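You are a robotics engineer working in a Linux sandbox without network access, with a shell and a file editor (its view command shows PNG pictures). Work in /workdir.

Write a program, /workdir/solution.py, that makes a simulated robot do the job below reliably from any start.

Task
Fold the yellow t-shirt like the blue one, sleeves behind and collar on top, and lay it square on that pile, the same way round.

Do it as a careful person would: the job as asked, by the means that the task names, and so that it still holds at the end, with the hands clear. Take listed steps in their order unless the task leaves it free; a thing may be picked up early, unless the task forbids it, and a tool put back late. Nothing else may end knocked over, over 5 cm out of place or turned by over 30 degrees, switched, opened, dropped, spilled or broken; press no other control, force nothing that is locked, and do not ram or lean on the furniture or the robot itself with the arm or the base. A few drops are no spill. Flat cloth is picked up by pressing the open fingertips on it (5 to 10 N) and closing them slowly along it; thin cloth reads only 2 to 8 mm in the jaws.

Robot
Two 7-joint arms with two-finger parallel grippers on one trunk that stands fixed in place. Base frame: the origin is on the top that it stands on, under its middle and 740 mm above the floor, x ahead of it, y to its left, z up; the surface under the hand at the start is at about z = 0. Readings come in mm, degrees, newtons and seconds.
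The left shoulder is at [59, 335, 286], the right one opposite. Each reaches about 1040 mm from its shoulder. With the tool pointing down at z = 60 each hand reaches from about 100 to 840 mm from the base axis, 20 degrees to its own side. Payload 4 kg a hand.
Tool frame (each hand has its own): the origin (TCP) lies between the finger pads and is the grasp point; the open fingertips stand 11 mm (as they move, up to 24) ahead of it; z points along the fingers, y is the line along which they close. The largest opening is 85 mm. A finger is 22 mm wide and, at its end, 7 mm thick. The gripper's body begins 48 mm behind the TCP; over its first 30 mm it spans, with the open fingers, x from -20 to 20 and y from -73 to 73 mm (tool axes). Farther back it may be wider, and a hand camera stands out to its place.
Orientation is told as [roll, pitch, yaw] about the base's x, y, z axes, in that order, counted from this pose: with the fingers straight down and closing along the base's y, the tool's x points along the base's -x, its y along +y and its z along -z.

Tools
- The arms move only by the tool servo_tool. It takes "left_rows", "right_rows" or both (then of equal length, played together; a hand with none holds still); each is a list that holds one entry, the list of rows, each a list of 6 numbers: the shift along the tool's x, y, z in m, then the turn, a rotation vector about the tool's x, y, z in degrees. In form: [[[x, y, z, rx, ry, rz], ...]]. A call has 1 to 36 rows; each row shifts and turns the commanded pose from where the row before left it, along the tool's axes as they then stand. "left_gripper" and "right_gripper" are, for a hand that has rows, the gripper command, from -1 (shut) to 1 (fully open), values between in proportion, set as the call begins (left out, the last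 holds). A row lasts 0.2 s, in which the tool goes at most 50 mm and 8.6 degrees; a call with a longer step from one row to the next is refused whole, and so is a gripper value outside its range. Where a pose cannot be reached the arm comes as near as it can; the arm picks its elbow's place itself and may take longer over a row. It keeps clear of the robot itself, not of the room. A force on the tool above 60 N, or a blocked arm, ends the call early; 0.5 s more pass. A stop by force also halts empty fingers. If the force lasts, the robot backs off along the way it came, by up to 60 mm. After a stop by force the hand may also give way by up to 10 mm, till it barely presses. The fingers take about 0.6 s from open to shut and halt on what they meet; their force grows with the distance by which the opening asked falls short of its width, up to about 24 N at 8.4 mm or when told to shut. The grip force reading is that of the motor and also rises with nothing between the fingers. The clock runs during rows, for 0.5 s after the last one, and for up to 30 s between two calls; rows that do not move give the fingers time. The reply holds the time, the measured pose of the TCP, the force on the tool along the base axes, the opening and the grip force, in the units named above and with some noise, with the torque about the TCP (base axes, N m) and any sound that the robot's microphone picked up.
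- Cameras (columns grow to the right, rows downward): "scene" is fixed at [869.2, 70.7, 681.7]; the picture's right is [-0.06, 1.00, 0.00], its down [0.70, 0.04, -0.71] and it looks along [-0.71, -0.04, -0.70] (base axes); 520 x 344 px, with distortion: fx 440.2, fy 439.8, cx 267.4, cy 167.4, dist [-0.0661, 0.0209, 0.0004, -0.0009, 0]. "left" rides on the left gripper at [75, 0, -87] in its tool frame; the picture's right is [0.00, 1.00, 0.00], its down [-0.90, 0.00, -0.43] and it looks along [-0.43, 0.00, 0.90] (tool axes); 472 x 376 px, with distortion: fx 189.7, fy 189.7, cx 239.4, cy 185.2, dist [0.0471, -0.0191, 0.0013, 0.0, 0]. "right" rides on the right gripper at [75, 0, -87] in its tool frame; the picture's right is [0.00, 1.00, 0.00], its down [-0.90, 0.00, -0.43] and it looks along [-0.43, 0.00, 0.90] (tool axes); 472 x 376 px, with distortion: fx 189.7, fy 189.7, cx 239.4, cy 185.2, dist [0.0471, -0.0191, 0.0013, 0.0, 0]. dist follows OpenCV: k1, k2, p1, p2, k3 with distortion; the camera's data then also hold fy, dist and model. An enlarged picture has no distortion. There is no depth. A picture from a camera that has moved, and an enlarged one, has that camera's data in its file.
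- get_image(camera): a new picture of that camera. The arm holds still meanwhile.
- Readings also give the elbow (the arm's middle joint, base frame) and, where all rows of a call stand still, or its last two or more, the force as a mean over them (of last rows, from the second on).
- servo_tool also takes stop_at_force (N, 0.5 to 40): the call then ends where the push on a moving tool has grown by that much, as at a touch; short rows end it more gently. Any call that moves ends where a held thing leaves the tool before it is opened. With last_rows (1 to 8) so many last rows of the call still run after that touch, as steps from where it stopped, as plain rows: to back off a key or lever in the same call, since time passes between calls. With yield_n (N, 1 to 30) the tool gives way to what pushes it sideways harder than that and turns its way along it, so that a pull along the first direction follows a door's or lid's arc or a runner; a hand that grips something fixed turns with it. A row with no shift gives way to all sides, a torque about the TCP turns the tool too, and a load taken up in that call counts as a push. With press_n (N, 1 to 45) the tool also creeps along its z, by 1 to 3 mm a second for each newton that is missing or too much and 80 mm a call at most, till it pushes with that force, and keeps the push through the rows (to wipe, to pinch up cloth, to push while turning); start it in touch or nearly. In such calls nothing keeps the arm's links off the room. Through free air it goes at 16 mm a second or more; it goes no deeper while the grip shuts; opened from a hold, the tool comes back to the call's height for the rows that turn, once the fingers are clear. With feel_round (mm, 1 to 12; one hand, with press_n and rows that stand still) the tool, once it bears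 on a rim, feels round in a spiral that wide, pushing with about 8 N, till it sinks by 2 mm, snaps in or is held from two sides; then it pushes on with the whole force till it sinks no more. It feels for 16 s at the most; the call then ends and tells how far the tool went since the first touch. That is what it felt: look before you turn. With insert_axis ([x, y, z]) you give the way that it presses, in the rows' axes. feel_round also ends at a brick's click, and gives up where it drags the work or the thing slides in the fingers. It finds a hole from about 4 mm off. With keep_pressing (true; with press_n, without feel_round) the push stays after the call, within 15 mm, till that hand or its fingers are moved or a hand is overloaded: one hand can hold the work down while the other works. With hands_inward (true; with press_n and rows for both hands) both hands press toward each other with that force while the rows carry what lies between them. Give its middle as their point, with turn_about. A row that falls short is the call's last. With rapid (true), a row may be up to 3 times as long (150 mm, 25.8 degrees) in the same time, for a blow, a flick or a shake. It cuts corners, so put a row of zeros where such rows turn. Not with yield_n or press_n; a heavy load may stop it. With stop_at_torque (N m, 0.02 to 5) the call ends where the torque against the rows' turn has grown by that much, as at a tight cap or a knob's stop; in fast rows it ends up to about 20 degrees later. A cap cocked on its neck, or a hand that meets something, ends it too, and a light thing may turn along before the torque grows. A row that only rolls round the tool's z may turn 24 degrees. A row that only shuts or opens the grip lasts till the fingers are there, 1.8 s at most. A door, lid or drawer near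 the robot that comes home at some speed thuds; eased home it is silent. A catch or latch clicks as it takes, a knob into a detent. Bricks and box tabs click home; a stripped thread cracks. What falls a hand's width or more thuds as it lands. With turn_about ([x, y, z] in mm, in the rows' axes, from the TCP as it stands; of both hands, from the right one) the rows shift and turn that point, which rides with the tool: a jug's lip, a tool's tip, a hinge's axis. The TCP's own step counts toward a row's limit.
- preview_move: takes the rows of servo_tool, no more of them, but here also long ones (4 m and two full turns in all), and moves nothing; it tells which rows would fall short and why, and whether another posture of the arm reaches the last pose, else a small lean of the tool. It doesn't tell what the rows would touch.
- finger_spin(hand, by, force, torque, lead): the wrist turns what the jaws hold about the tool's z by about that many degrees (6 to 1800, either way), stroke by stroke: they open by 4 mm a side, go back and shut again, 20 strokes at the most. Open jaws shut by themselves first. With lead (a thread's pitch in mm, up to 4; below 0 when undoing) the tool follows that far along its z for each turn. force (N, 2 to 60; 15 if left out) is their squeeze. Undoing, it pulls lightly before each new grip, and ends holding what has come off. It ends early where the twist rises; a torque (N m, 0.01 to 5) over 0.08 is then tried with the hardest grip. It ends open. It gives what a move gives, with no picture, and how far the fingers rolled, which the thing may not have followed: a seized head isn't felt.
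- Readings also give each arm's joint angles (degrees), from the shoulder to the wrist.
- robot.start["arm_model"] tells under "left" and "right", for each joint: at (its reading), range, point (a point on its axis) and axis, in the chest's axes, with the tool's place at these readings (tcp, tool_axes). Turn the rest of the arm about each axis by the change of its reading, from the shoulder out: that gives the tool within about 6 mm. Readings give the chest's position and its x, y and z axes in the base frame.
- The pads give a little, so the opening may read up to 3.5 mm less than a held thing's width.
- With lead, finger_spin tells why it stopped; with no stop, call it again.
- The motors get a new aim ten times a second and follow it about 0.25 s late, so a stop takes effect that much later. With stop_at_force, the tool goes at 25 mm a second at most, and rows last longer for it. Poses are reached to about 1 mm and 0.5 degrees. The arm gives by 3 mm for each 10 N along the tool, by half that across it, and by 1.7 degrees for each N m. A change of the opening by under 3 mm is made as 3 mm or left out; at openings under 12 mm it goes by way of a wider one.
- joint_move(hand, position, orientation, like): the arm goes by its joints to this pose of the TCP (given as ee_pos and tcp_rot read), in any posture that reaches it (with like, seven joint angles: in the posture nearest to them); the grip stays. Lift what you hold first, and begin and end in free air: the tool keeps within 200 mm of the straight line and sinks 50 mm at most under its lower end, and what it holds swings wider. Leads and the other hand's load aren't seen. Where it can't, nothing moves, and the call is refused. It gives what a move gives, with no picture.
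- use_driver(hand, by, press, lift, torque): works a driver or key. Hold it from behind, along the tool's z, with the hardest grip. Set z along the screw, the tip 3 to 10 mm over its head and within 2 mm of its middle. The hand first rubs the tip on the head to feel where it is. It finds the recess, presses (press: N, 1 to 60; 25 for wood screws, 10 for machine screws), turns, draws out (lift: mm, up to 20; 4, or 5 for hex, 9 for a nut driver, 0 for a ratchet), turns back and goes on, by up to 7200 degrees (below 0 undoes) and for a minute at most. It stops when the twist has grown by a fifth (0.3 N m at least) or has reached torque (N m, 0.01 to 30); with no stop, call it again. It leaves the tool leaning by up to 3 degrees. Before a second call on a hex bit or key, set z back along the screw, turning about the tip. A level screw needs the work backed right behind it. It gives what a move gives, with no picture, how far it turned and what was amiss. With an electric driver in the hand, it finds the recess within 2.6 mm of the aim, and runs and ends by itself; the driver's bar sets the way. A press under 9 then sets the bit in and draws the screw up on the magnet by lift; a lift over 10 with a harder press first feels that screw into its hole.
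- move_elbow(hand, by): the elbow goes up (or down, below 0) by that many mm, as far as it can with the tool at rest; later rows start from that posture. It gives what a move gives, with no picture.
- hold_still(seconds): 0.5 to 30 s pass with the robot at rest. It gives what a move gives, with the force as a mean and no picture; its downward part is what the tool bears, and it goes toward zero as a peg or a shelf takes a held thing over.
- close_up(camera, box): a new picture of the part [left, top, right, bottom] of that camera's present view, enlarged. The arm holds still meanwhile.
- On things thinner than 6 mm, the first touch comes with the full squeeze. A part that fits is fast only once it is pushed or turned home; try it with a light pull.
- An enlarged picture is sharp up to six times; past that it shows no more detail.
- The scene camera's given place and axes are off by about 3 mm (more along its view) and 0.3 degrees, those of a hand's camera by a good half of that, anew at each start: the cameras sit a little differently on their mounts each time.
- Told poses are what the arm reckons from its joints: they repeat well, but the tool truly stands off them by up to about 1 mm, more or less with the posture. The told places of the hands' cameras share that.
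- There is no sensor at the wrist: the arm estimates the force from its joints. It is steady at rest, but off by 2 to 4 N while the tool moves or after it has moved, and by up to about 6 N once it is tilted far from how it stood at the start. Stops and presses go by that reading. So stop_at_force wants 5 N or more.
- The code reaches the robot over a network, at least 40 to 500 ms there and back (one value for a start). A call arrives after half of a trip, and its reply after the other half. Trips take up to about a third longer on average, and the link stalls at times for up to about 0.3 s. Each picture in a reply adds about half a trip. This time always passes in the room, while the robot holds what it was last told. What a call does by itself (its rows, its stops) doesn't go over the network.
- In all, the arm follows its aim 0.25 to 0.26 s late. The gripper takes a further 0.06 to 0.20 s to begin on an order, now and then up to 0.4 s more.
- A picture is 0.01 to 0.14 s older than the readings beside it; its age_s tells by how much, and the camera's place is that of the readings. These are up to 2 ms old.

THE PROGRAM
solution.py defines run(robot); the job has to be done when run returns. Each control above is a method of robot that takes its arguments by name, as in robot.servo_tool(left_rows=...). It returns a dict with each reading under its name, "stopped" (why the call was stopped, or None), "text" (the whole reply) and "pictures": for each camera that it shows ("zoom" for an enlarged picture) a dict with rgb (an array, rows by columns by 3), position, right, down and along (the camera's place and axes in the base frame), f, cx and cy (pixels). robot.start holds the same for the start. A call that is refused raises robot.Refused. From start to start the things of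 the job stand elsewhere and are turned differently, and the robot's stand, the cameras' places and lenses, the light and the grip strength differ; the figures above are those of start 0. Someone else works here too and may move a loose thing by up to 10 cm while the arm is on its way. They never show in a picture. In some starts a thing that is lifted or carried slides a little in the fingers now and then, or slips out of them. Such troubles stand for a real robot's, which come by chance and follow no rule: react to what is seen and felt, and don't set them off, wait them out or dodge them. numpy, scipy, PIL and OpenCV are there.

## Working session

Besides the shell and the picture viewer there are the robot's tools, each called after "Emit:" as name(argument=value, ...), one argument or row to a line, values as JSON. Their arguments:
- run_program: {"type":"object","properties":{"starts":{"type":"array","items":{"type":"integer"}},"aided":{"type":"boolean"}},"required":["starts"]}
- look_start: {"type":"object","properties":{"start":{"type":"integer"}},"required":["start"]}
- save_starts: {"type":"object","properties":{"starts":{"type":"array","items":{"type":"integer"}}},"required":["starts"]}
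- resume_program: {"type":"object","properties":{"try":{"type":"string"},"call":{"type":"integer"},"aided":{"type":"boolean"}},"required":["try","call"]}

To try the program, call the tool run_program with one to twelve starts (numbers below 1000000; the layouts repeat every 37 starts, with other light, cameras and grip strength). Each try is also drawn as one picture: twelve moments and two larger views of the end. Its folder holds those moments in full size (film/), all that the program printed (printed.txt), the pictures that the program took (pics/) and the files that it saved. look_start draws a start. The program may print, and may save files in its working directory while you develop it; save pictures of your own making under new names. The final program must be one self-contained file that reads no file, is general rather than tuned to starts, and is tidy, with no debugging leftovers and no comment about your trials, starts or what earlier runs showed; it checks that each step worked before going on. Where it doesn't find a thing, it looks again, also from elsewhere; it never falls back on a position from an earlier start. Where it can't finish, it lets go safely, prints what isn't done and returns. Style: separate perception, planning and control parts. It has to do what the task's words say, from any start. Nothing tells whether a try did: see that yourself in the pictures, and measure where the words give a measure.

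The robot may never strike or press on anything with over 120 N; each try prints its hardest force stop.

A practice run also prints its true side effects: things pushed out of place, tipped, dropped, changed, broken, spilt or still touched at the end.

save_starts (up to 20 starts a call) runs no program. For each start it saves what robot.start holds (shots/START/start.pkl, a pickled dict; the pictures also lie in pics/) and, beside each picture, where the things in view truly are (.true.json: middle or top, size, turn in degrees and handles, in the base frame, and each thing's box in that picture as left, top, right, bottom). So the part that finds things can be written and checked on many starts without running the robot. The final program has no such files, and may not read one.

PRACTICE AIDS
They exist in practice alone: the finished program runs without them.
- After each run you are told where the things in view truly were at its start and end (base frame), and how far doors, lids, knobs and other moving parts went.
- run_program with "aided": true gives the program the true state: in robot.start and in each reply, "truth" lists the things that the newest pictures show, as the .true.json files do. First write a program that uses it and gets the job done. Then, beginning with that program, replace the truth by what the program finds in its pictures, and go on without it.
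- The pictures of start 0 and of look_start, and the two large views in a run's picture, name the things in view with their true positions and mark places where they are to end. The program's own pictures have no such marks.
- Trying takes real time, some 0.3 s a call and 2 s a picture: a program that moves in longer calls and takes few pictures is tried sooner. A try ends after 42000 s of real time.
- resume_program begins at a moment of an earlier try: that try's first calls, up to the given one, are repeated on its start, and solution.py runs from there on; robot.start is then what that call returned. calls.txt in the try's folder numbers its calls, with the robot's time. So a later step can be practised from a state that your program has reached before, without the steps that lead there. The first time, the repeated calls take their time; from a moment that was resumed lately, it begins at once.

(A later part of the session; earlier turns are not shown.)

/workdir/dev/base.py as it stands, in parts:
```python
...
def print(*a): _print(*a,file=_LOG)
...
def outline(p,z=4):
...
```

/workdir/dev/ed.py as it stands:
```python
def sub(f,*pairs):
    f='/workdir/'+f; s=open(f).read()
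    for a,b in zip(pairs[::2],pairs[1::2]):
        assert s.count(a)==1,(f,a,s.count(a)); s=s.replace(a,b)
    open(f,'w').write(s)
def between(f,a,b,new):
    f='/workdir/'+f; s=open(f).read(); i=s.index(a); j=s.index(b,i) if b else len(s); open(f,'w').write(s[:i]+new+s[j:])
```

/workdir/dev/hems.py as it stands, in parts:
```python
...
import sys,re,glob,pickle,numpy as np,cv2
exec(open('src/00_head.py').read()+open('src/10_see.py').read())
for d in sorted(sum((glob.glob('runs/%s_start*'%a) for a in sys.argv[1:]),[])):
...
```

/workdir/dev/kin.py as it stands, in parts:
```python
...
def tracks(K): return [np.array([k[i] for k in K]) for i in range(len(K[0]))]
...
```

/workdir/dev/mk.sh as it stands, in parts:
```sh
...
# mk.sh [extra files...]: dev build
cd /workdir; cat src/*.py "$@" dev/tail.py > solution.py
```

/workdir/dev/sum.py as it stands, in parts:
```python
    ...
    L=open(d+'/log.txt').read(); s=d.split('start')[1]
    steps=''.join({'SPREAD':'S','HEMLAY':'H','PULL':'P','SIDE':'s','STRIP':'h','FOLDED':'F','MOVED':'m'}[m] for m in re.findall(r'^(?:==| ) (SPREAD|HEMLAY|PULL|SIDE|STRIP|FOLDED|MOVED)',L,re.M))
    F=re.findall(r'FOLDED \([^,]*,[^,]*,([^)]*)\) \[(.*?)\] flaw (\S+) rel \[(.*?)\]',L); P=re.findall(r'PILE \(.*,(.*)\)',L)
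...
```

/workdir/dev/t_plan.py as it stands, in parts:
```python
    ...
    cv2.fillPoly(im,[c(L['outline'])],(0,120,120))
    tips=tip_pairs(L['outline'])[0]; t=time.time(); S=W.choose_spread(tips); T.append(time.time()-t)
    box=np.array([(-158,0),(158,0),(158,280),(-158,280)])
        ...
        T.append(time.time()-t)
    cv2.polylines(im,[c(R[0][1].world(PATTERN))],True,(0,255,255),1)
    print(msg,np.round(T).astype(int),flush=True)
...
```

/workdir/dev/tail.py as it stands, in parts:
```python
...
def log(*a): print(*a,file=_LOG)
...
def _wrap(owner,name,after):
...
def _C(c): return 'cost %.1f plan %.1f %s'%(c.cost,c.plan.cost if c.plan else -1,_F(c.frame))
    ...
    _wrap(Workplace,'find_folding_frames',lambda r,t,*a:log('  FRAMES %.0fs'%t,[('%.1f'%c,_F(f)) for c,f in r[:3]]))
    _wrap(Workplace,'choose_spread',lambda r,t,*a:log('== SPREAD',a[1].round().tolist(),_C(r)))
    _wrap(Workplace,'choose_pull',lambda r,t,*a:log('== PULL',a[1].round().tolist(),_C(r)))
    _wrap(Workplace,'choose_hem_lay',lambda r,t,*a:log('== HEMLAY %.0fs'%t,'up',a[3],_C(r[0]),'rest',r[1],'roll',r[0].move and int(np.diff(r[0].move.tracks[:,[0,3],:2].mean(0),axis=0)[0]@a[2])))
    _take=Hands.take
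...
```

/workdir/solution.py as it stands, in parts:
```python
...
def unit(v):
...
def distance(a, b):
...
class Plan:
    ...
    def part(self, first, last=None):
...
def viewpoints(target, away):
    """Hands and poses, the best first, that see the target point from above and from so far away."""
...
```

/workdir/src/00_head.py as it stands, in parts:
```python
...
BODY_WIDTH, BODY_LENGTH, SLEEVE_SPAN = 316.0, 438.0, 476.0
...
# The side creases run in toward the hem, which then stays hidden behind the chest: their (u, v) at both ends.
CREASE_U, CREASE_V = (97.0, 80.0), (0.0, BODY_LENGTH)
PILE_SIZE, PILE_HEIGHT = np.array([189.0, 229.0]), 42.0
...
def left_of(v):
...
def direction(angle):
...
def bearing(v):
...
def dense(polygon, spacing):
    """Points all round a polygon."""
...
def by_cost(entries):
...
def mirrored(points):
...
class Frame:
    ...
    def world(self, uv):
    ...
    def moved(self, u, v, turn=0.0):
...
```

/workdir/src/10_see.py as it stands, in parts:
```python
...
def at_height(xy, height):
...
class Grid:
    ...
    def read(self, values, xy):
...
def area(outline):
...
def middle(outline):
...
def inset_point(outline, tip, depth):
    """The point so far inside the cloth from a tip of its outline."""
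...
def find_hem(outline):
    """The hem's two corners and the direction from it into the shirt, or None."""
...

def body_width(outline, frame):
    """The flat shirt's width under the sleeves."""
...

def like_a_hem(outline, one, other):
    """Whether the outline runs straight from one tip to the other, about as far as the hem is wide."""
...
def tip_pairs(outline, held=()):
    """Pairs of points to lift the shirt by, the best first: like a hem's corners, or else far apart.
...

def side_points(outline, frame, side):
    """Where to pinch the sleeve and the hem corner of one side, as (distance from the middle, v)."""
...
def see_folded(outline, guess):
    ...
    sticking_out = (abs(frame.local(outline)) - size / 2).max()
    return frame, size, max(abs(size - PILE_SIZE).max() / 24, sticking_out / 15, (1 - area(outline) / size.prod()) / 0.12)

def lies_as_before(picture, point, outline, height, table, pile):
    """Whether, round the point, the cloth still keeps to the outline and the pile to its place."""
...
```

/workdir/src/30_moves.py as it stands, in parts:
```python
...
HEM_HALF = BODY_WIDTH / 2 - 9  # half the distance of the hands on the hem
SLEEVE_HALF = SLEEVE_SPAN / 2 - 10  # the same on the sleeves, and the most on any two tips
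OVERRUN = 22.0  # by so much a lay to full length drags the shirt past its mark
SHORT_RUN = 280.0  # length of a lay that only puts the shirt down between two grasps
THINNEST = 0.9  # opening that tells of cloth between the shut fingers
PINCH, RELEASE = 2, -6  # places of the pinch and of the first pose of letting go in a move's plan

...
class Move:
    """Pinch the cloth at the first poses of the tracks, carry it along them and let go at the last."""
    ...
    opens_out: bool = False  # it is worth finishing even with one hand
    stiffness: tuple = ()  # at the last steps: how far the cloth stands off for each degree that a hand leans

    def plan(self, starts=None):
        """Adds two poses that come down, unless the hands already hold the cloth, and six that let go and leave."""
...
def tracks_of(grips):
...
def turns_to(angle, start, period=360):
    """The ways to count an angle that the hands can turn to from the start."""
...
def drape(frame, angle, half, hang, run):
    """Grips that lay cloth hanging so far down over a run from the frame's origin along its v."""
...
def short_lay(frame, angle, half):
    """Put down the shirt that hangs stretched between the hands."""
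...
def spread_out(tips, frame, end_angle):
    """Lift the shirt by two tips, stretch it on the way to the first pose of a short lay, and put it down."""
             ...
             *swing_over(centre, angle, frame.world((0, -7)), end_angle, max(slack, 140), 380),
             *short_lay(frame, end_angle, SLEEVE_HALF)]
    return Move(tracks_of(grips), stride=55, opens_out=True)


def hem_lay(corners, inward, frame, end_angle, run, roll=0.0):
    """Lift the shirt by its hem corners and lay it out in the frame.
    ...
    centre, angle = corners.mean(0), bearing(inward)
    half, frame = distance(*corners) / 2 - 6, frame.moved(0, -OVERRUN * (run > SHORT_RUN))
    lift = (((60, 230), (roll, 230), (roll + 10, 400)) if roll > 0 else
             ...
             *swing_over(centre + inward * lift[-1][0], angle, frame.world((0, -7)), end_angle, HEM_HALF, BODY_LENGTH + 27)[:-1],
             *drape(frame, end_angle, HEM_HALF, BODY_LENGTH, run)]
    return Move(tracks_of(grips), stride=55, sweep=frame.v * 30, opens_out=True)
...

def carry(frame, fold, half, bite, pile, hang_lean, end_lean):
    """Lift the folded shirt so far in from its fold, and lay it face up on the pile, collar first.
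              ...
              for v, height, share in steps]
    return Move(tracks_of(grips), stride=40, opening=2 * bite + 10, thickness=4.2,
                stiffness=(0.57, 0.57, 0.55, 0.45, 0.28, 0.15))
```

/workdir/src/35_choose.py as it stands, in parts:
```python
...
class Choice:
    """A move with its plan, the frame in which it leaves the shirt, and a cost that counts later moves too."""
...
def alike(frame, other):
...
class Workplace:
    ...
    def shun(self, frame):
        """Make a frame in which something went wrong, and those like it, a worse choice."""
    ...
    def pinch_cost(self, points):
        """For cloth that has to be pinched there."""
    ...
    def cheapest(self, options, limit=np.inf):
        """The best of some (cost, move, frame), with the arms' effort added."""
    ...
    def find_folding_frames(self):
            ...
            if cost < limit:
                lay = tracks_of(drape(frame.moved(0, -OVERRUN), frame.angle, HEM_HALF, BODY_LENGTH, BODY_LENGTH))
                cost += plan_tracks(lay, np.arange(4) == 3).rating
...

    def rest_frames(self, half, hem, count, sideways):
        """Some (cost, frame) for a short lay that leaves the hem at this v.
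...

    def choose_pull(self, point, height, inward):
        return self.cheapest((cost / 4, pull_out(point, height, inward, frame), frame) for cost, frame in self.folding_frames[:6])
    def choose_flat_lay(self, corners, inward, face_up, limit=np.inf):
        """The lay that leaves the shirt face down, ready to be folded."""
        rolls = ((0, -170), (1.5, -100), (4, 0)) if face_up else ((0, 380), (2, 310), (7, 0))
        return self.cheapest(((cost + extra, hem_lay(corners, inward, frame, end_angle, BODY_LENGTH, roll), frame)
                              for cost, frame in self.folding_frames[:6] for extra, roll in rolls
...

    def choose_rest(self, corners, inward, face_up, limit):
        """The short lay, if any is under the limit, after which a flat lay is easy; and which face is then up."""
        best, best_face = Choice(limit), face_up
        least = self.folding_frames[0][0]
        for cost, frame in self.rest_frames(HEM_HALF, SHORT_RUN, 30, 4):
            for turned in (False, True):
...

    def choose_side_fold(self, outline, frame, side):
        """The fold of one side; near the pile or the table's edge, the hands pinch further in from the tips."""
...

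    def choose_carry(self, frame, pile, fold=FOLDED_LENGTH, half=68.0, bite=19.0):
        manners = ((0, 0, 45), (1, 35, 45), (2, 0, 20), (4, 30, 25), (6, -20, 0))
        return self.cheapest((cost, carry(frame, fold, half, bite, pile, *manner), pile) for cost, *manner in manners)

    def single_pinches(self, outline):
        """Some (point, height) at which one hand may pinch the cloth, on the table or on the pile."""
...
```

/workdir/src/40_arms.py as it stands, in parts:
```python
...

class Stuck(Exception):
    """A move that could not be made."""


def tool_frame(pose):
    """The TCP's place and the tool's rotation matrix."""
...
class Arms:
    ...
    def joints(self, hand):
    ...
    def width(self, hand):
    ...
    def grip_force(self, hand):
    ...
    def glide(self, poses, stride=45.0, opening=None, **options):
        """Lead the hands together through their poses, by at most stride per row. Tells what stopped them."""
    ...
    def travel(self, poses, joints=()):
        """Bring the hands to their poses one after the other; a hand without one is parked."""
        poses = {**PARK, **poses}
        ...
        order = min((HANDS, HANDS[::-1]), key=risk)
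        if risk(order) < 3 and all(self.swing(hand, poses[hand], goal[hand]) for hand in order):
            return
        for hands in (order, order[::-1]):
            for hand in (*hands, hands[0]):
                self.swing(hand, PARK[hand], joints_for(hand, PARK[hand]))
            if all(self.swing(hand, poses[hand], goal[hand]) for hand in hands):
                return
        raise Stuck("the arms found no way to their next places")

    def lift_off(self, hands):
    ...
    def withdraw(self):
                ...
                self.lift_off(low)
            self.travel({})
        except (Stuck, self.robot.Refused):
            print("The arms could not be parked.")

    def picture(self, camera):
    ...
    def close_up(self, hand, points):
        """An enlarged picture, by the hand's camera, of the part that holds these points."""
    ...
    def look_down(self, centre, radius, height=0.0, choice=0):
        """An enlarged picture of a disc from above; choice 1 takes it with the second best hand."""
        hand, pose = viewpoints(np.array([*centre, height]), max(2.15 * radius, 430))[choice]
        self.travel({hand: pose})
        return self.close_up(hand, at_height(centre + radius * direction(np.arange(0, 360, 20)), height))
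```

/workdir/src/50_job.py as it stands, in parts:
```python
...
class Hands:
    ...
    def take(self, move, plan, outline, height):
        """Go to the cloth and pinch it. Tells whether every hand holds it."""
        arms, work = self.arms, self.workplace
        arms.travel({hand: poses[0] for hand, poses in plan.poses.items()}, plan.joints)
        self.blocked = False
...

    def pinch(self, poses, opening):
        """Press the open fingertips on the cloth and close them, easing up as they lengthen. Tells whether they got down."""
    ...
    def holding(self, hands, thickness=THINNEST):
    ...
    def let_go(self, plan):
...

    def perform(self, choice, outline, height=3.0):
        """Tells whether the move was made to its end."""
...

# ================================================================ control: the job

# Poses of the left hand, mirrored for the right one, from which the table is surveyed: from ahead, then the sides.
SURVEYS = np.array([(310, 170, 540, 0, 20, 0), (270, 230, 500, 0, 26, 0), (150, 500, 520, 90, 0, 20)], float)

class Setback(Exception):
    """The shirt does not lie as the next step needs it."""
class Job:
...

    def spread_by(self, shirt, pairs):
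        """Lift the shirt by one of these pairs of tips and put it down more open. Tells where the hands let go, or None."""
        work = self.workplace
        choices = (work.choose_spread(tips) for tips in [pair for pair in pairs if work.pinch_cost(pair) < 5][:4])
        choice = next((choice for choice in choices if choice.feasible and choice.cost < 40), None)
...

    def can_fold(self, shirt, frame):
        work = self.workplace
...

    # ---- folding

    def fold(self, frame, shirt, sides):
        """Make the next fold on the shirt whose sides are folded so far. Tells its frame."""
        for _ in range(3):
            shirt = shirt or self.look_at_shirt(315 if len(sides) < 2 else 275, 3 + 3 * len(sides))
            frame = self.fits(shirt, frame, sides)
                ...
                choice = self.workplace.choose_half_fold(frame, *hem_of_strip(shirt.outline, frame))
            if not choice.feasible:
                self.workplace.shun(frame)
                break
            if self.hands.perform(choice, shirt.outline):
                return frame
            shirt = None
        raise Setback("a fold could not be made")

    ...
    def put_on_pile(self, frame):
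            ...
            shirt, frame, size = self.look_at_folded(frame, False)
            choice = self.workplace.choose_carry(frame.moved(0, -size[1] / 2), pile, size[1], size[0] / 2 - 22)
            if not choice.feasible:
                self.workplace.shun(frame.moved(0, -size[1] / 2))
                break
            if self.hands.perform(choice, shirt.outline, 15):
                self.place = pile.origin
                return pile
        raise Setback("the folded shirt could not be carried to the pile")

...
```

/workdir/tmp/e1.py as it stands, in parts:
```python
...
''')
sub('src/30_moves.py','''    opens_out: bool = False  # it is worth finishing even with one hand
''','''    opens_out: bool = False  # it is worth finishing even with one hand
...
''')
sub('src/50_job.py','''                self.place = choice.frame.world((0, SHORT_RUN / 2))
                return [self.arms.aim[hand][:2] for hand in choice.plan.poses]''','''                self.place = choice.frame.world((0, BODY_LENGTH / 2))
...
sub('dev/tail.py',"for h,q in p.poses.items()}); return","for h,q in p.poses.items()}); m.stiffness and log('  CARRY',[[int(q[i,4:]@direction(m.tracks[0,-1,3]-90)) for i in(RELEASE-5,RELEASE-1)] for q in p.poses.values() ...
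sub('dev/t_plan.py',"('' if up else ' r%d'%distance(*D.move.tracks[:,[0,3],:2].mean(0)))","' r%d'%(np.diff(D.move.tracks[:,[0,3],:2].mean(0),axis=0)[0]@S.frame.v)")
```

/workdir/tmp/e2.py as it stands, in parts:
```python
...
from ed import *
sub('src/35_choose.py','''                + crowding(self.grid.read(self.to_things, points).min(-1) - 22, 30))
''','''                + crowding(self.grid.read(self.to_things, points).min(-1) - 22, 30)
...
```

```bash
cd /workdir && cp -r src src_bak5 && cat > tmp/e3.py <<'EOF'
import sys; sys.path.insert(0,'dev')
from ed import *
sub('src/00_head.py','(97.0, 80.0)','(95.0, 78.0)')
sub('src/10_see.py','''def side_points(outline, frame, side):''','''def sleeve_tips(outline, inward, face_up):
    """Where to pinch the sleeves of a shirt that runs inward from its hem; once it hangs, its own left one first."""
    across = left_of(-inward if face_up else inward)
    return np.array([inset_point(outline, outline[np.argmax(outline @ (across * side + inward / 5))], 17) for side in (1, -1)])


def side_points(outline, frame, side):''',
'''    return frame, size, max(abs(size - PILE_SIZE).max() / 24, sticking_out / 15, (1 - area(outline) / size.prod()) / 0.12)''',
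'''    off_size = abs(size + 5 - PILE_SIZE).max()
    return frame, size, max(off_size / 24, sticking_out / 15, (1 - area(outline) / size.prod()) / 0.12)''')
sub('src/30_moves.py','def hem_lay(corners, inward, frame, end_angle, run, roll=0.0):','def hem_lay(corners, inward, frame, end_angle, roll):',
'frame.moved(0, -OVERRUN * (run > SHORT_RUN))','frame.moved(0, -OVERRUN)',
'*drape(frame, end_angle, HEM_HALF, BODY_LENGTH, run)]','*drape(frame, end_angle, HEM_HALF, BODY_LENGTH, BODY_LENGTH)]',
'def carry(frame, fold, half, bite, pile, hang_lean, end_lean):','def carry(frame, fold, half, bite, thickness, pile, hang_lean, end_lean):',
'thickness=4.2,','thickness=thickness,')
between('src/35_choose.py','    def rest_frames(','    def choose_pull(','''    def spreading_frames(self):
        """Some (cost, frame) for a short lay by the sleeves; either hand reaches a hem best if it points at the robot."""
        body = dense(np.array([(-170, -30), (170, -30), (170, SHORT_RUN), (-170, SHORT_RUN)]), 35)
        hands = mirrored([(SLEEVE_HALF, SHORT_RUN)])
        pinched = np.vstack([mirrored([(155, -25), (155, 25)]), hands * (0.95, 1.1)])
        pairs = [mirrored([(SLEEVE_HALF, 0)]), hands, mirrored([(155, 0)])]
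        frames = self.frames(body, pinched, pairs, 30, lambda angle: 2 * direction(angle)[:, 0] ** 2)
        return by_cost((cost + 6 * sum(alike(frame, other) for other in self.shunned), frame) for cost, frame in frames)

    def choose_spread(self, tips, period, limit=np.inf):
        """The spread after which a flat lay is easy, if any is under the limit.

        With a period of 360 the face that has the first tip on its left is laid down; with 180, either face.
        """
        best, least, angle = Choice(limit), self.folding_frames[0][0], bearing(tips[0] - tips[1]) - 90
        for cost, frame in self.spreading_frames():
            choice = self.cheapest(((cost, spread_out(tips, frame, end_angle), frame)
                                    for end_angle in turns_to(frame.angle, angle, period)), best.cost - least)
            if choice.feasible and choice.cost + least < best.cost:
                hem = frame.world(mirrored([(HEM_HALF + 4, 10)]))
                choice.cost += min(self.choose_flat_lay(hem, frame.v, False, best.cost - choice.cost).cost, least + 30)
                best = choice if choice.cost < best.cost else best
            if best.cost < least + cost + 3:
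                break
        return best

''')
between('src/35_choose.py','    def choose_rest(','    def choose_side_fold(','')
sub('src/35_choose.py','hem_lay(corners, inward, frame, end_angle, BODY_LENGTH, roll)','hem_lay(corners, inward, frame, end_angle, roll)',
'half=68.0, bite=19.0):','half=68.0, bite=19.0, thickness=0.0):','carry(frame, fold, half, bite, pile, *manner), pile) for cost, *manner in manners)','carry(frame, fold, half, bite, thickness, pile, *manner), pile)\n                             for cost, *manner in manners)')
between('dev/t_plan.py','    tips=tip_pairs',"    cv2.polylines(im,[c(R[0][1]",'''    tips=tip_pairs(L['outline'])[0]; t=time.time(); S=W.choose_spread(tips,180); T.append(time.time()-t); F=R[0][0]
    box=np.array([(-158,0),(158,0),(158,280),(-158,280)]); msg='%d F %.1f %s %d'%(n,F,R[0][1].origin.round(),R[0][1].angle)
    for name,col in (('S',(0,0,255)),('T',(0,255,0))):
        if not S.move: msg+=' | %s none'%name; break
        cv2.polylines(im,[c(S.frame.world(box))],True,col,1)
        D=W.choose_flat_lay(S.frame.world(mirrored([(150,10)])),S.frame.v,False)
        msg+=' | %s %.1f/%.1f %d D %.1f/%.1f'%(name,S.cost-F,S.plan.cost,S.frame.angle,D.cost-F,D.plan.cost if D.plan else -1)
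        if name=='S': t=time.time(); S=W.choose_spread(S.frame.world([(-205,250),(205,250)]),360); T.append(time.time()-t)
''')
EOF
python3 tmp/e3.py && (OMP_NUM_THREADS=1 python3 dev/t_plan.py 0 1 2 3 5 6 7 8 9 10 11 12 13 14 15 16 17 4 > tmp/tp1.txt 2>&1 & OMP_NUM_THREADS=1 python3 dev/t_plan.py 18 19 20 21 22 23 24 25 26 27 28 29 30 31 32 34 36 35 > tmp/tp2.txt 2>&1; wait); cat tmp/tp1.txt tmp/tp2.txt | sed 's/\[[ 0-9.-]*\.\] //'
```

```text
0 F 0.9 70 | S 0.2/0.2 270 D 0.2/0.9 | T 0.4/0.8 270 D 0.2/0.9 [10  1  1]
1 F 11.5 130 | S 1.9/0.8 55 D 3.3/3.6 | T 2.9/2.1 55 D 3.3/3.6 [6 1 1]
2 F 15.4 155 | S 2.7/0.9 260 D 2.5/1.9 | T 1.9/1.7 0 D 1.1/2.1 [6 1 1]
3 F 2.9 80 | S 2.0/1.8 95 D 1.1/2.1 | T 2.2/2.0 95 D 1.1/2.1 [9 1 1]
5 F 9.3 135 | S 1.5/0.2 5 D 1.5/2.0 | T 2.1/0.9 55 D 3.8/3.6 [6 1 4]
6 F 2.5 80 | S 1.6/1.0 95 D 1.3/2.3 | T 2.4/2.0 95 D 1.3/2.3 [9 1 1]
7 F 9.7 235 | S 5.5/1.7 305 D 4.5/4.2 | T 5.2/1.4 50 D 4.8/4.4 [ 6 10 15]
8 F 3.6 85 | S 0.4/0.7 265 D 0.2/0.9 | T 1.2/1.8 265 D 0.2/0.9 [6 1 1]
9 F 0.9 180 | S 0.4/0.5 95 D 0.3/1.1 | T 0.5/0.8 95 D 0.3/1.1 [10  1  1]
10 F 1.5 110 | S 0.9/0.7 90 D 0.7/1.7 | T 1.2/1.3 90 D 0.7/1.7 [9 1 1]
11 F 10.5 275 | S 1.6/1.5 100 D 1.0/2.0 | T 2.6/2.6 100 D 1.0/2.0 [8 1 1]
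12 F 3.3 105 | S 0.4/1.1 70 D 0.1/0.7 | T 0.6/1.3 70 D 0.1/0.7 [6 3 3]
13 F 3.2 130 | S 0.6/1.3 290 D 0.2/0.9 | T 0.7/1.5 290 D 0.2/0.9 [6 1 1]
14 F 5.7 110 | S 1.1/1.8 275 D 0.3/1.1 | T 0.6/1.1 275 D 0.3/1.1 [15  1  1]
15 F 11.1 130 | S 4.0/1.8 310 D 2.2/3.0 | T 7.3/3.8 320 D 3.8/3.9 [5 3 5]
16 F 3.4 110 | S 2.4/3.1 55 D 0.1/0.6 | T 0.7/0.8 60 D 0.6/1.5 [7 2 1]
17 F 0.6 150 | S 0.8/0.4 95 D 0.8/1.8 | T 0.9/0.8 95 D 0.8/1.8 [11  1  1]
4 F 79.7 120 | S 7.1/3.2 305 D 2.6/1.0 | T 5.7/1.8 30 D 3.2/1.8 [14 16 18]
18 F 2.2 145 | S 0.9/0.4 265 D 0.9/1.9 | T 1.2/1.2 265 D 0.9/1.9 [8 1 1]
19 F 15.4 230 | S 13.2/5.1 60 D 6.3/5.0 | T 7.7/2.0 60 D 6.3/5.0 [ 4 10  6]
20 F 1.4 240 | S 0.6/0.1 265 D 0.6/1.3 | T 1.0/1.3 265 D 0.6/1.3 [10  1  1]
21 F 3.6 140 | S 1.4/0.2 260 D 1.4/1.8 | T 1.8/1.3 260 D 1.4/1.8 [8 1 1]
22 F 13.1 270 | S 2.6/1.9 100 D 1.7/2.6 | T 3.4/2.6 100 D 1.7/2.6 [7 5 5]
23 F 2.1 175 | S 0.5/0.6 95 D 0.5/1.4 | T 0.6/0.8 95 D 0.5/1.4 [12  1  1]
24 F 3.1 80 | S 1.8/1.2 95 D 1.4/2.4 | T 2.4/2.0 95 D 1.4/2.4 [7 1 1]
25 F 3.4 275 | S 0.2/0.6 95 D 0.1/0.7 | T 0.3/0.7 95 D 0.1/0.7 [16  1  1]
26 F 2.3 85 | S 0.4/0.7 265 D 0.3/1.1 | T 1.3/2.0 265 D 0.3/1.1 [6 1 1]
27 F 1.8 85 | S 0.1/0.1 265 D 0.1/0.7 | T 0.3/0.8 265 D 0.1/0.7 [11  1  1]
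28 F 13.5 265 | S 3.3/0.1 0 D 3.3/2.1 | T 5.3/0.9 260 D 5.0/2.8 [5 5 9]
29 F 2.2 245 | S 1.5/0.5 95 D 1.5/1.8 | T 1.6/0.7 95 D 1.5/1.8 [9 1 1]
30 F 0.7 80 | S 0.1/0.1 265 D 0.1/0.5 | T 0.2/0.8 265 D 0.1/0.5 [9 1 1]
31 F 8.3 135 | S 1.6/0.3 20 D 1.6/2.5 | T 1.9/1.0 60 D 1.7/2.6 [5 3 4]
32 F 2.2 100 | S 0.9/0.7 275 D 0.8/1.7 | T 1.2/1.3 275 D 0.8/1.7 [8 1 1]
34 F 13.6 265 | S 3.5/0.9 260 D 3.3/1.8 | T 3.7/0.7 0 D 3.0/1.4 [6 4 5]
36 F 2.8 80 | S 2.3/1.9 95 D 1.4/2.4 | T 2.4/2.0 95 D 1.4/2.4 [7 1 1]
35 F 65.0 225 | S 57.5/6.8 315 D 73.5/8.9 | T 46.8/1.7 315 D 73.5/8.9 [ 6  6 12]
```

```bash
cd /workdir && cat > tmp/e4.py <<'EOF'
import sys; sys.path.insert(0,'dev')
from ed import *
between('src/35_choose.py','        best, least, angle = Choice(limit)','    def choose_pull(','''        best, angle = Choice(limit), bearing(tips[0] - tips[1]) - 90
        for cost, frame in self.spreading_frames() if self.pinch_cost(tips) < 5 else ():
            if best.cost < cost + 3:
                break
            choice = self.cheapest(((cost, spread_out(tips, frame, end_angle), frame)
                                    for end_angle in turns_to(frame.angle, angle, period)), best.cost)
            if choice.feasible and choice.cost < best.cost:
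                hem = frame.world(mirrored([(HEM_HALF + 4, 10)]))
                choice.cost += min(self.choose_flat_lay(hem, frame.v, False, best.cost - choice.cost).cost, 30)
                best = choice if choice.cost < best.cost else best
        return best

''')
sub('src/35_choose.py','''        return self.cheapest(((cost + extra, hem_lay(''','''        least = self.folding_frames[0][0]
        return self.cheapest(((cost - least + extra, hem_lay(''',
'''    def choose_side_fold(''','''    def choose_by_hem(self, shirt, corners, inward, lays, spreads):
        """For a shirt whose hem shows: a flat lay, or first a spread by the sleeves, after so many of each in a row.

        The spread turns the shirt face down more smoothly, moves it to a better place, and lets a caught pleat fall out.
        """
        face_up = shirt.print_area > 150
        may_lay = lays < 2 and self.pinch_cost(corners + inward * 4) < 9
        lay = self.choose_flat_lay(corners, inward, face_up) if may_lay else Choice()
        limit = lay.cost + (-25 if spreads > 1 else 15 if face_up else -8)
        turn = self.choose_spread(sleeve_tips(shirt.outline, inward, face_up), 360, limit) if spreads < 4 else Choice()
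        return turn if turn.feasible else lay

    def choose_side_fold(''')
between('src/10_see.py','def body_width(','def like_a_hem(','')
sub('src/30_moves.py','''    stiffness: tuple''','''    stretches: bool = False  # the hands pull the cloth taut before they put it down
    stiffness: tuple''','''             *short_lay(frame, end_angle, SLEEVE_HALF)]
    return Move(tracks_of(grips), stride=55, opens_out=True)''','''             *short_lay(frame, end_angle, SLEEVE_HALF)]
    return Move(tracks_of(grips), stride=55, opens_out=True, stretches=True)''')

# arms
sub('src/40_arms.py','"""Bring the hands to their poses one after the other; a hand without one is parked."""','"""Bring the hands to their poses one after the other; a hand without one is parked. Tells whether they arrived."""',
'''for hand in order):
            return
''','''for hand in order):
            return True
''','''for hand in hands):
                return
        raise Stuck("the arms found no way to their next places")
''','''for hand in hands):
                return True
        return False
''','''            self.travel({})
        except (Stuck, self.robot.Refused):
            print("The arms could not be parked.")
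''','''            parked = self.travel({})
        except self.robot.Refused:
            parked = False
        if not parked:
            print("The arms could not be parked.")
''','''        hand, pose = viewpoints(np.array([*centre, height]), max(2.15 * radius, 430))[choice]
        self.travel({hand: pose})
        return self.close_up(hand, at_height(centre + radius * direction(np.arange(0, 360, 20)), height))
''','''        for away in (max(2.15 * radius, 430), 400):
            for hand, pose in viewpoints(np.array([*centre, height]), away)[::-1 if choice else 1]:
                if self.travel({hand: pose}):
                    return self.close_up(hand, at_height(centre + radius * direction(np.arange(0, 360, 20)), height))
        return self.picture("scene")
''','''class Stuck(Exception):
    """A move that could not be made."""


''','')

between('src/50_job.py','        arms.travel({hand: poses[0]','    def pinch(','''        self.blocked = not arms.travel({hand: poses[0] for hand, poses in plan.poses.items()}, plan.joints)
        self.baulked = not self.blocked and not self.baulked and not all(
            lies_as_before(arms.picture(hand), poses[PINCH, :2], outline, height, work.table, work.pile)
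            for hand, poses in plan.poses.items())
        if self.blocked or self.baulked:
            return False
        for deeper in (0, 1.5):
            poses = {hand: poses[PINCH] - np.r_[0, 0, deeper, 0, 0, 0] for hand, poses in plan.poses.items()}
            self.blocked = bool(arms.glide(plan.part(1, PINCH), 70, move.opening)) or not self.pinch(poses, move.opening)
            if self.blocked:
                break
            if self.holding(plan.poses, move.thickness):
                return True
            thin = self.holding(plan.poses)
            arms.glide({hand: [arms.aim[hand] + (0, 0, rise, 0, 0, 0) for rise in (2, 4, 6)] for hand in plan.poses},
                       opening=move.opening)
            if thin:
                break
        arms.glide(plan.part(0, 1), 70)
        return False

''')
between('src/50_job.py','    def perform(','\n\n# ================================================================ control: the job','''    def stretch(self, choice):
        """Lift the cloth and move the hands apart till it is taut, less far if their hold is weak.

        The rest of the plan is fitted to that width. Tells whether the cloth is still held.
        """
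        arms, move, plan = self.arms, choice.move, choice.plan
        if not self.lead(move, plan, PINCH + 1, STRETCH):
            return False
        narrow, wide = (distance(*(poses[step, :2] for poses in plan.poses.values())) for step in (STRETCH - 1, STRETCH))
        weak = min(arms.grip_force(hand) for hand in plan.poses) < 15
        share = max((wide - 55 * weak - narrow) / (wide - narrow), 0.1)
        taut = arms.glide({hand: [poses[STRETCH - 1] * (1 - share) + poses[STRETCH] * share]
                           for hand, poses in plan.poses.items()}, stop_at_force=5)
        if taut or weak:
            half = distance(*(arms.aim[hand][:2] for hand in plan.poses)) / 2 - (6 if taut else 0)
            lay = short_lay(choice.frame, move.tracks[0, -1, 3] - 90, half)
            narrower = Move(tracks_of(lay[:1] + lay)).plan({hand: (arms.aim[hand], arms.joints(hand)) for hand in plan.poses})
            plan.poses = {hand: np.vstack([poses[:STRETCH], narrower.poses[hand][1:]]) for hand, poses in plan.poses.items()}
        return True

    def perform(self, choice, outline, height=3.0):
        """Tells whether the move was made to its end."""
        move, plan = choice.move, choice.plan
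        if not self.take(move, plan, outline, height) or move.stretches and not self.stretch(choice):
            return False
        if not self.lead(move, plan, STRETCH if move.stretches else PINCH + 1, RELEASE):
            return False
        self.let_go(plan)
        return True
''')
sub('src/30_moves.py','PINCH, RELEASE = 2, -6  # places of the pinch and of the first pose of letting go in a move\'s plan','PINCH, STRETCH, RELEASE = 2, -10, -6  # places in a move\'s plan: the pinch, the taut cloth, the beginning of letting go')
sub('src/50_job.py','''class Setback(Exception):''','''class Stuck(Exception):
    """The job cannot be finished."""


class Setback(Exception):''')
between('src/50_job.py','    def spread_by(','    def can_fold(','''    def put_down(self, choice, shirt, height=6.0):
        """Make a move that lifts the shirt and lays it in a frame. Tells where the hands let go, or None if it failed."""
        if self.hands.perform(choice, shirt.outline, height):
            self.place = choice.frame.world((0, (SHORT_RUN if choice.move.stretches else BODY_LENGTH) * 0.47))
            return [self.arms.aim[hand][:2] for hand in choice.plan.poses]
        if self.hands.blocked:
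            self.workplace.shun(choice.frame)
        return [] if self.hands.baulked else None

    def spread_by_tips(self, shirt, held):
        """Lift the shirt by two tips and put it down more open."""
        pairs = [pair for pair in tip_pairs(shirt.outline, held) if self.workplace.pinch_cost(pair) < 5]
        for tips in pairs[:4]:
            choice = self.workplace.choose_spread(tips, 180, 70)
            if choice.feasible:
                return self.put_down(choice, shirt, 10)
        return None

    def pull_open(self, shirt, turn):
        """Lift the shirt by one point, so that its folds fall out, and put it down."""
        pinches = self.workplace.single_pinches(shirt.outline)
        for point, height in pinches[turn % 3:] + pinches[:turn % 3]:
            choice = self.workplace.choose_pull(point, height, unit(middle(shirt.outline) - point))
            if choice.feasible:
                held = self.put_down(choice, shirt, height + 10)
                return held if held or height else []
        raise Stuck("the shirt lies where no hand can pinch it")

''')
between('src/50_job.py','        work = self.workplace\n        expected, hidden_face','    # ---- folding','''        expected, held = None, None if tangled else []
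        lays = spreads = shakes = 0
        for turn in range(30):
            shirt = self.look_at_shirt(325 if turn else 220)
            if expected:
                frame = self.fits(shirt, expected, ())
                if frame is None:
                    self.leeway += 0.05
                elif self.can_fold(shirt, frame):
                    return frame, shirt
                else:
                    self.workplace.shun(expected)
            hem, expected = find_hem(shirt.outline), None
            choice = self.workplace.choose_by_hem(shirt, *hem, lays, spreads) if hem else Choice()
            if choice.feasible:
                lays, spreads = (0, spreads + 1) if choice.move.stretches else (lays + 1, 0)
                held = self.put_down(choice, shirt) or []
                # A lay that turns the shirt over leaves wrinkles, so another one follows it.
                expected = choice.frame if held and lays and shirt.print_area <= 150 else None
            else:
                lays, spreads, shakes = 0, 0, shakes + 1
                held = self.pull_open(shirt, turn) if held is None or shakes % 8 == 0 else self.spread_by_tips(shirt, held)
        raise Stuck("the shirt would not lie flat")

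''')
sub('src/50_job.py','''            if not choice.feasible:
                self.workplace.shun(frame)
                break
            if self.hands.perform(choice, shirt.outline):
                return frame
            shirt = None
        raise''','''            if not choice.feasible:
                break
            if self.hands.perform(choice, shirt.outline):
                return frame
            shirt = None
        self.workplace.shun(frame)
        raise''','''        for _ in range(3):
            pile = self.check_pile()''','''        for bite, thickness in ((19, 4.2), (25, 4.2), (22, 4.2), (25, THINNEST)):
            pile = self.check_pile()''',
'''            choice = self.workplace.choose_carry(frame.moved(0, -size[1] / 2), pile, size[1], size[0] / 2 - 22)
            if not choice.feasible:
                self.workplace.shun(frame.moved(0, -size[1] / 2))
                break
''','''            collar = frame.moved(0, -size[1] / 2)
            choice = self.workplace.choose_carry(collar, pile, size[1], size[0] / 2 - 22, bite, thickness)
            if not choice.feasible:
                break
''','''        raise Setback("the folded shirt could not be carried''','''        self.workplace.shun(collar)
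        raise Setback("the folded shirt could not be carried''')
sub('dev/t_plan.py','S.cost-F','S.cost','D.cost-F','D.cost')
sub('dev/tail.py',"lambda r,t,*a:log('== SPREAD',a[1].round().tolist(),_C(r)))","lambda r,t,*a:r.move and log('== SPREAD',a[1].round().tolist(),_C(r),a[2],'%.0fs'%t))",
"_wrap(Workplace,'choose_hem_lay',lambda r,t,*a:log('== HEMLAY %.0fs'%t,'up',a[3],_C(r[0]),'rest',r[1],'roll',r[0].move and int(np.diff(r[0].move.tracks[:,[0,3],:2].mean(0),axis=0)[0]@a[2])))",
"_wrap(Workplace,'choose_by_hem',lambda r,t,*a:r.move and not r.move.stretches and log('== HEMLAY %.0fs'%t,'up',a[1].print_area>150,_C(r),'rest None roll',int(np.diff(r.move.tracks[:,[0,3],:2].mean(0),axis=0)[0]@a[3])))")
sub('dev/sum.py',"steps=''.join(","steps=''.join(","re.findall(r'^(?:==| ) (SPREAD|HEMLAY|PULL|SIDE|STRIP|FOLDED|MOVED)',L,re.M))","re.findall(r'^(?:==| ) (SPREAD|HEMLAY|PULL|SIDE|STRIP|FOLDED|MOVED)',L,re.M)).replace('ssss','ss')")
EOF
python3 tmp/e4.py && sed -n '/def put_down/,/# ---- folding/p' src/50_job.py | head -5 && dev/mk.sh && python3 -m pyflakes solution.py 2>&1 | head; OMP_NUM_THREADS=1 python3 dev/t_plan.py 7 19 15 0
```

```text
    def put_down(self, choice, shirt, height=6.0):
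        """Make a move that lifts the shirt and lays it in a frame. Tells where the hands let go, or None if it failed."""
        if self.hands.perform(choice, shirt.outline, height):
            self.place = choice.frame.world((0, (SHORT_RUN if choice.move.stretches else BODY_LENGTH) * 0.47))
            return [self.arms.aim[hand][:2] for hand in choice.plan.poses]
python3.13: No module named pyflakes
7 F 9.7 [431. 443.] 235 | S 5.5/1.7 305 D 4.5/4.2 | T 5.2/1.4 50 D 4.8/4.4 [ 5 10 15]
19 F 15.4 [422. 443.] 230 | S 13.2/5.1 60 D 6.3/5.0 | T 7.7/2.0 60 D 6.3/5.0 [ 4 11  6]
15 F 11.1 [ 410. -371.] 130 | S 4.0/1.8 310 D 2.2/3.0 | T 7.3/3.8 320 D 3.8/3.9 [5 3 5]
0 F 0.9 [ 351. -229.] 70 | S 0.2/0.2 270 D 0.2/0.9 | T 0.4/0.8 270 D 0.2/0.9 [11  1  1]
```

```bash
cd /workdir && cat > dev/lint.py <<'EOF'
"""undefined / unused names in the final build"""
import ast,glob,builtins,symtable,re
src=''.join(open(f).read() for f in sorted(glob.glob('src/*.py'))); top=symtable.symtable(src,'s','exec')
defined={s.get_name() for s in top.get_symbols() if s.is_assigned() or s.is_imported() or s.is_namespace()}|set(dir(builtins))
def walk(t):
    for s in t.get_symbols():
        if s.is_global() and s.is_referenced() and s.get_name() not in defined: print('undefined',s.get_name(),'in',t.get_name())
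    for c in t.get_children(): walk(c)
walk(top)
tree=ast.parse(src); attrs={n.attr for n in ast.walk(tree) if isinstance(n,ast.Attribute)}; names={n.id for n in ast.walk(tree) if isinstance(n,ast.Name) and isinstance(n.ctx,ast.Load)}
for n in ast.walk(tree):
    if isinstance(n,(ast.FunctionDef,ast.ClassDef)) and n.name not in attrs|names and not n.name.startswith('__'): print('unused',n.name)
for s in top.get_symbols():
    if s.is_assigned() and s.get_name() not in names and not s.is_namespace(): print('unused',s.get_name())
own={n.name for n in ast.walk(tree) if isinstance(n,ast.FunctionDef)}|{n.attr for n in ast.walk(tree) if isinstance(n,ast.Attribute) and isinstance(n.ctx,ast.Store)}
for m in set(re.findall(r'\b(?:self|work|workplace|arms|hands)\.(\w+)',src))-own: print('attr?',m)
print(len(src.splitlines()),'lines; longest',max(map(len,src.splitlines())),'; >120:',sum(len(l)>120 for l in src.splitlines()))
EOF
python3 dev/lint.py; python3 -c "print([2294+l for l in (3,6,7,8,9,10,17,18,20,23,25,19)], 2294%37)"
```

```text
attr? angle
attr? origin
attr? stiffness
attr? tracks
attr? sweep
attr? move
1646 lines; longest 130 ; >120: 23
[2297, 2300, 2301, 2302, 2303, 2304, 2311, 2312, 2314, 2317, 2319, 2313] 0
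```

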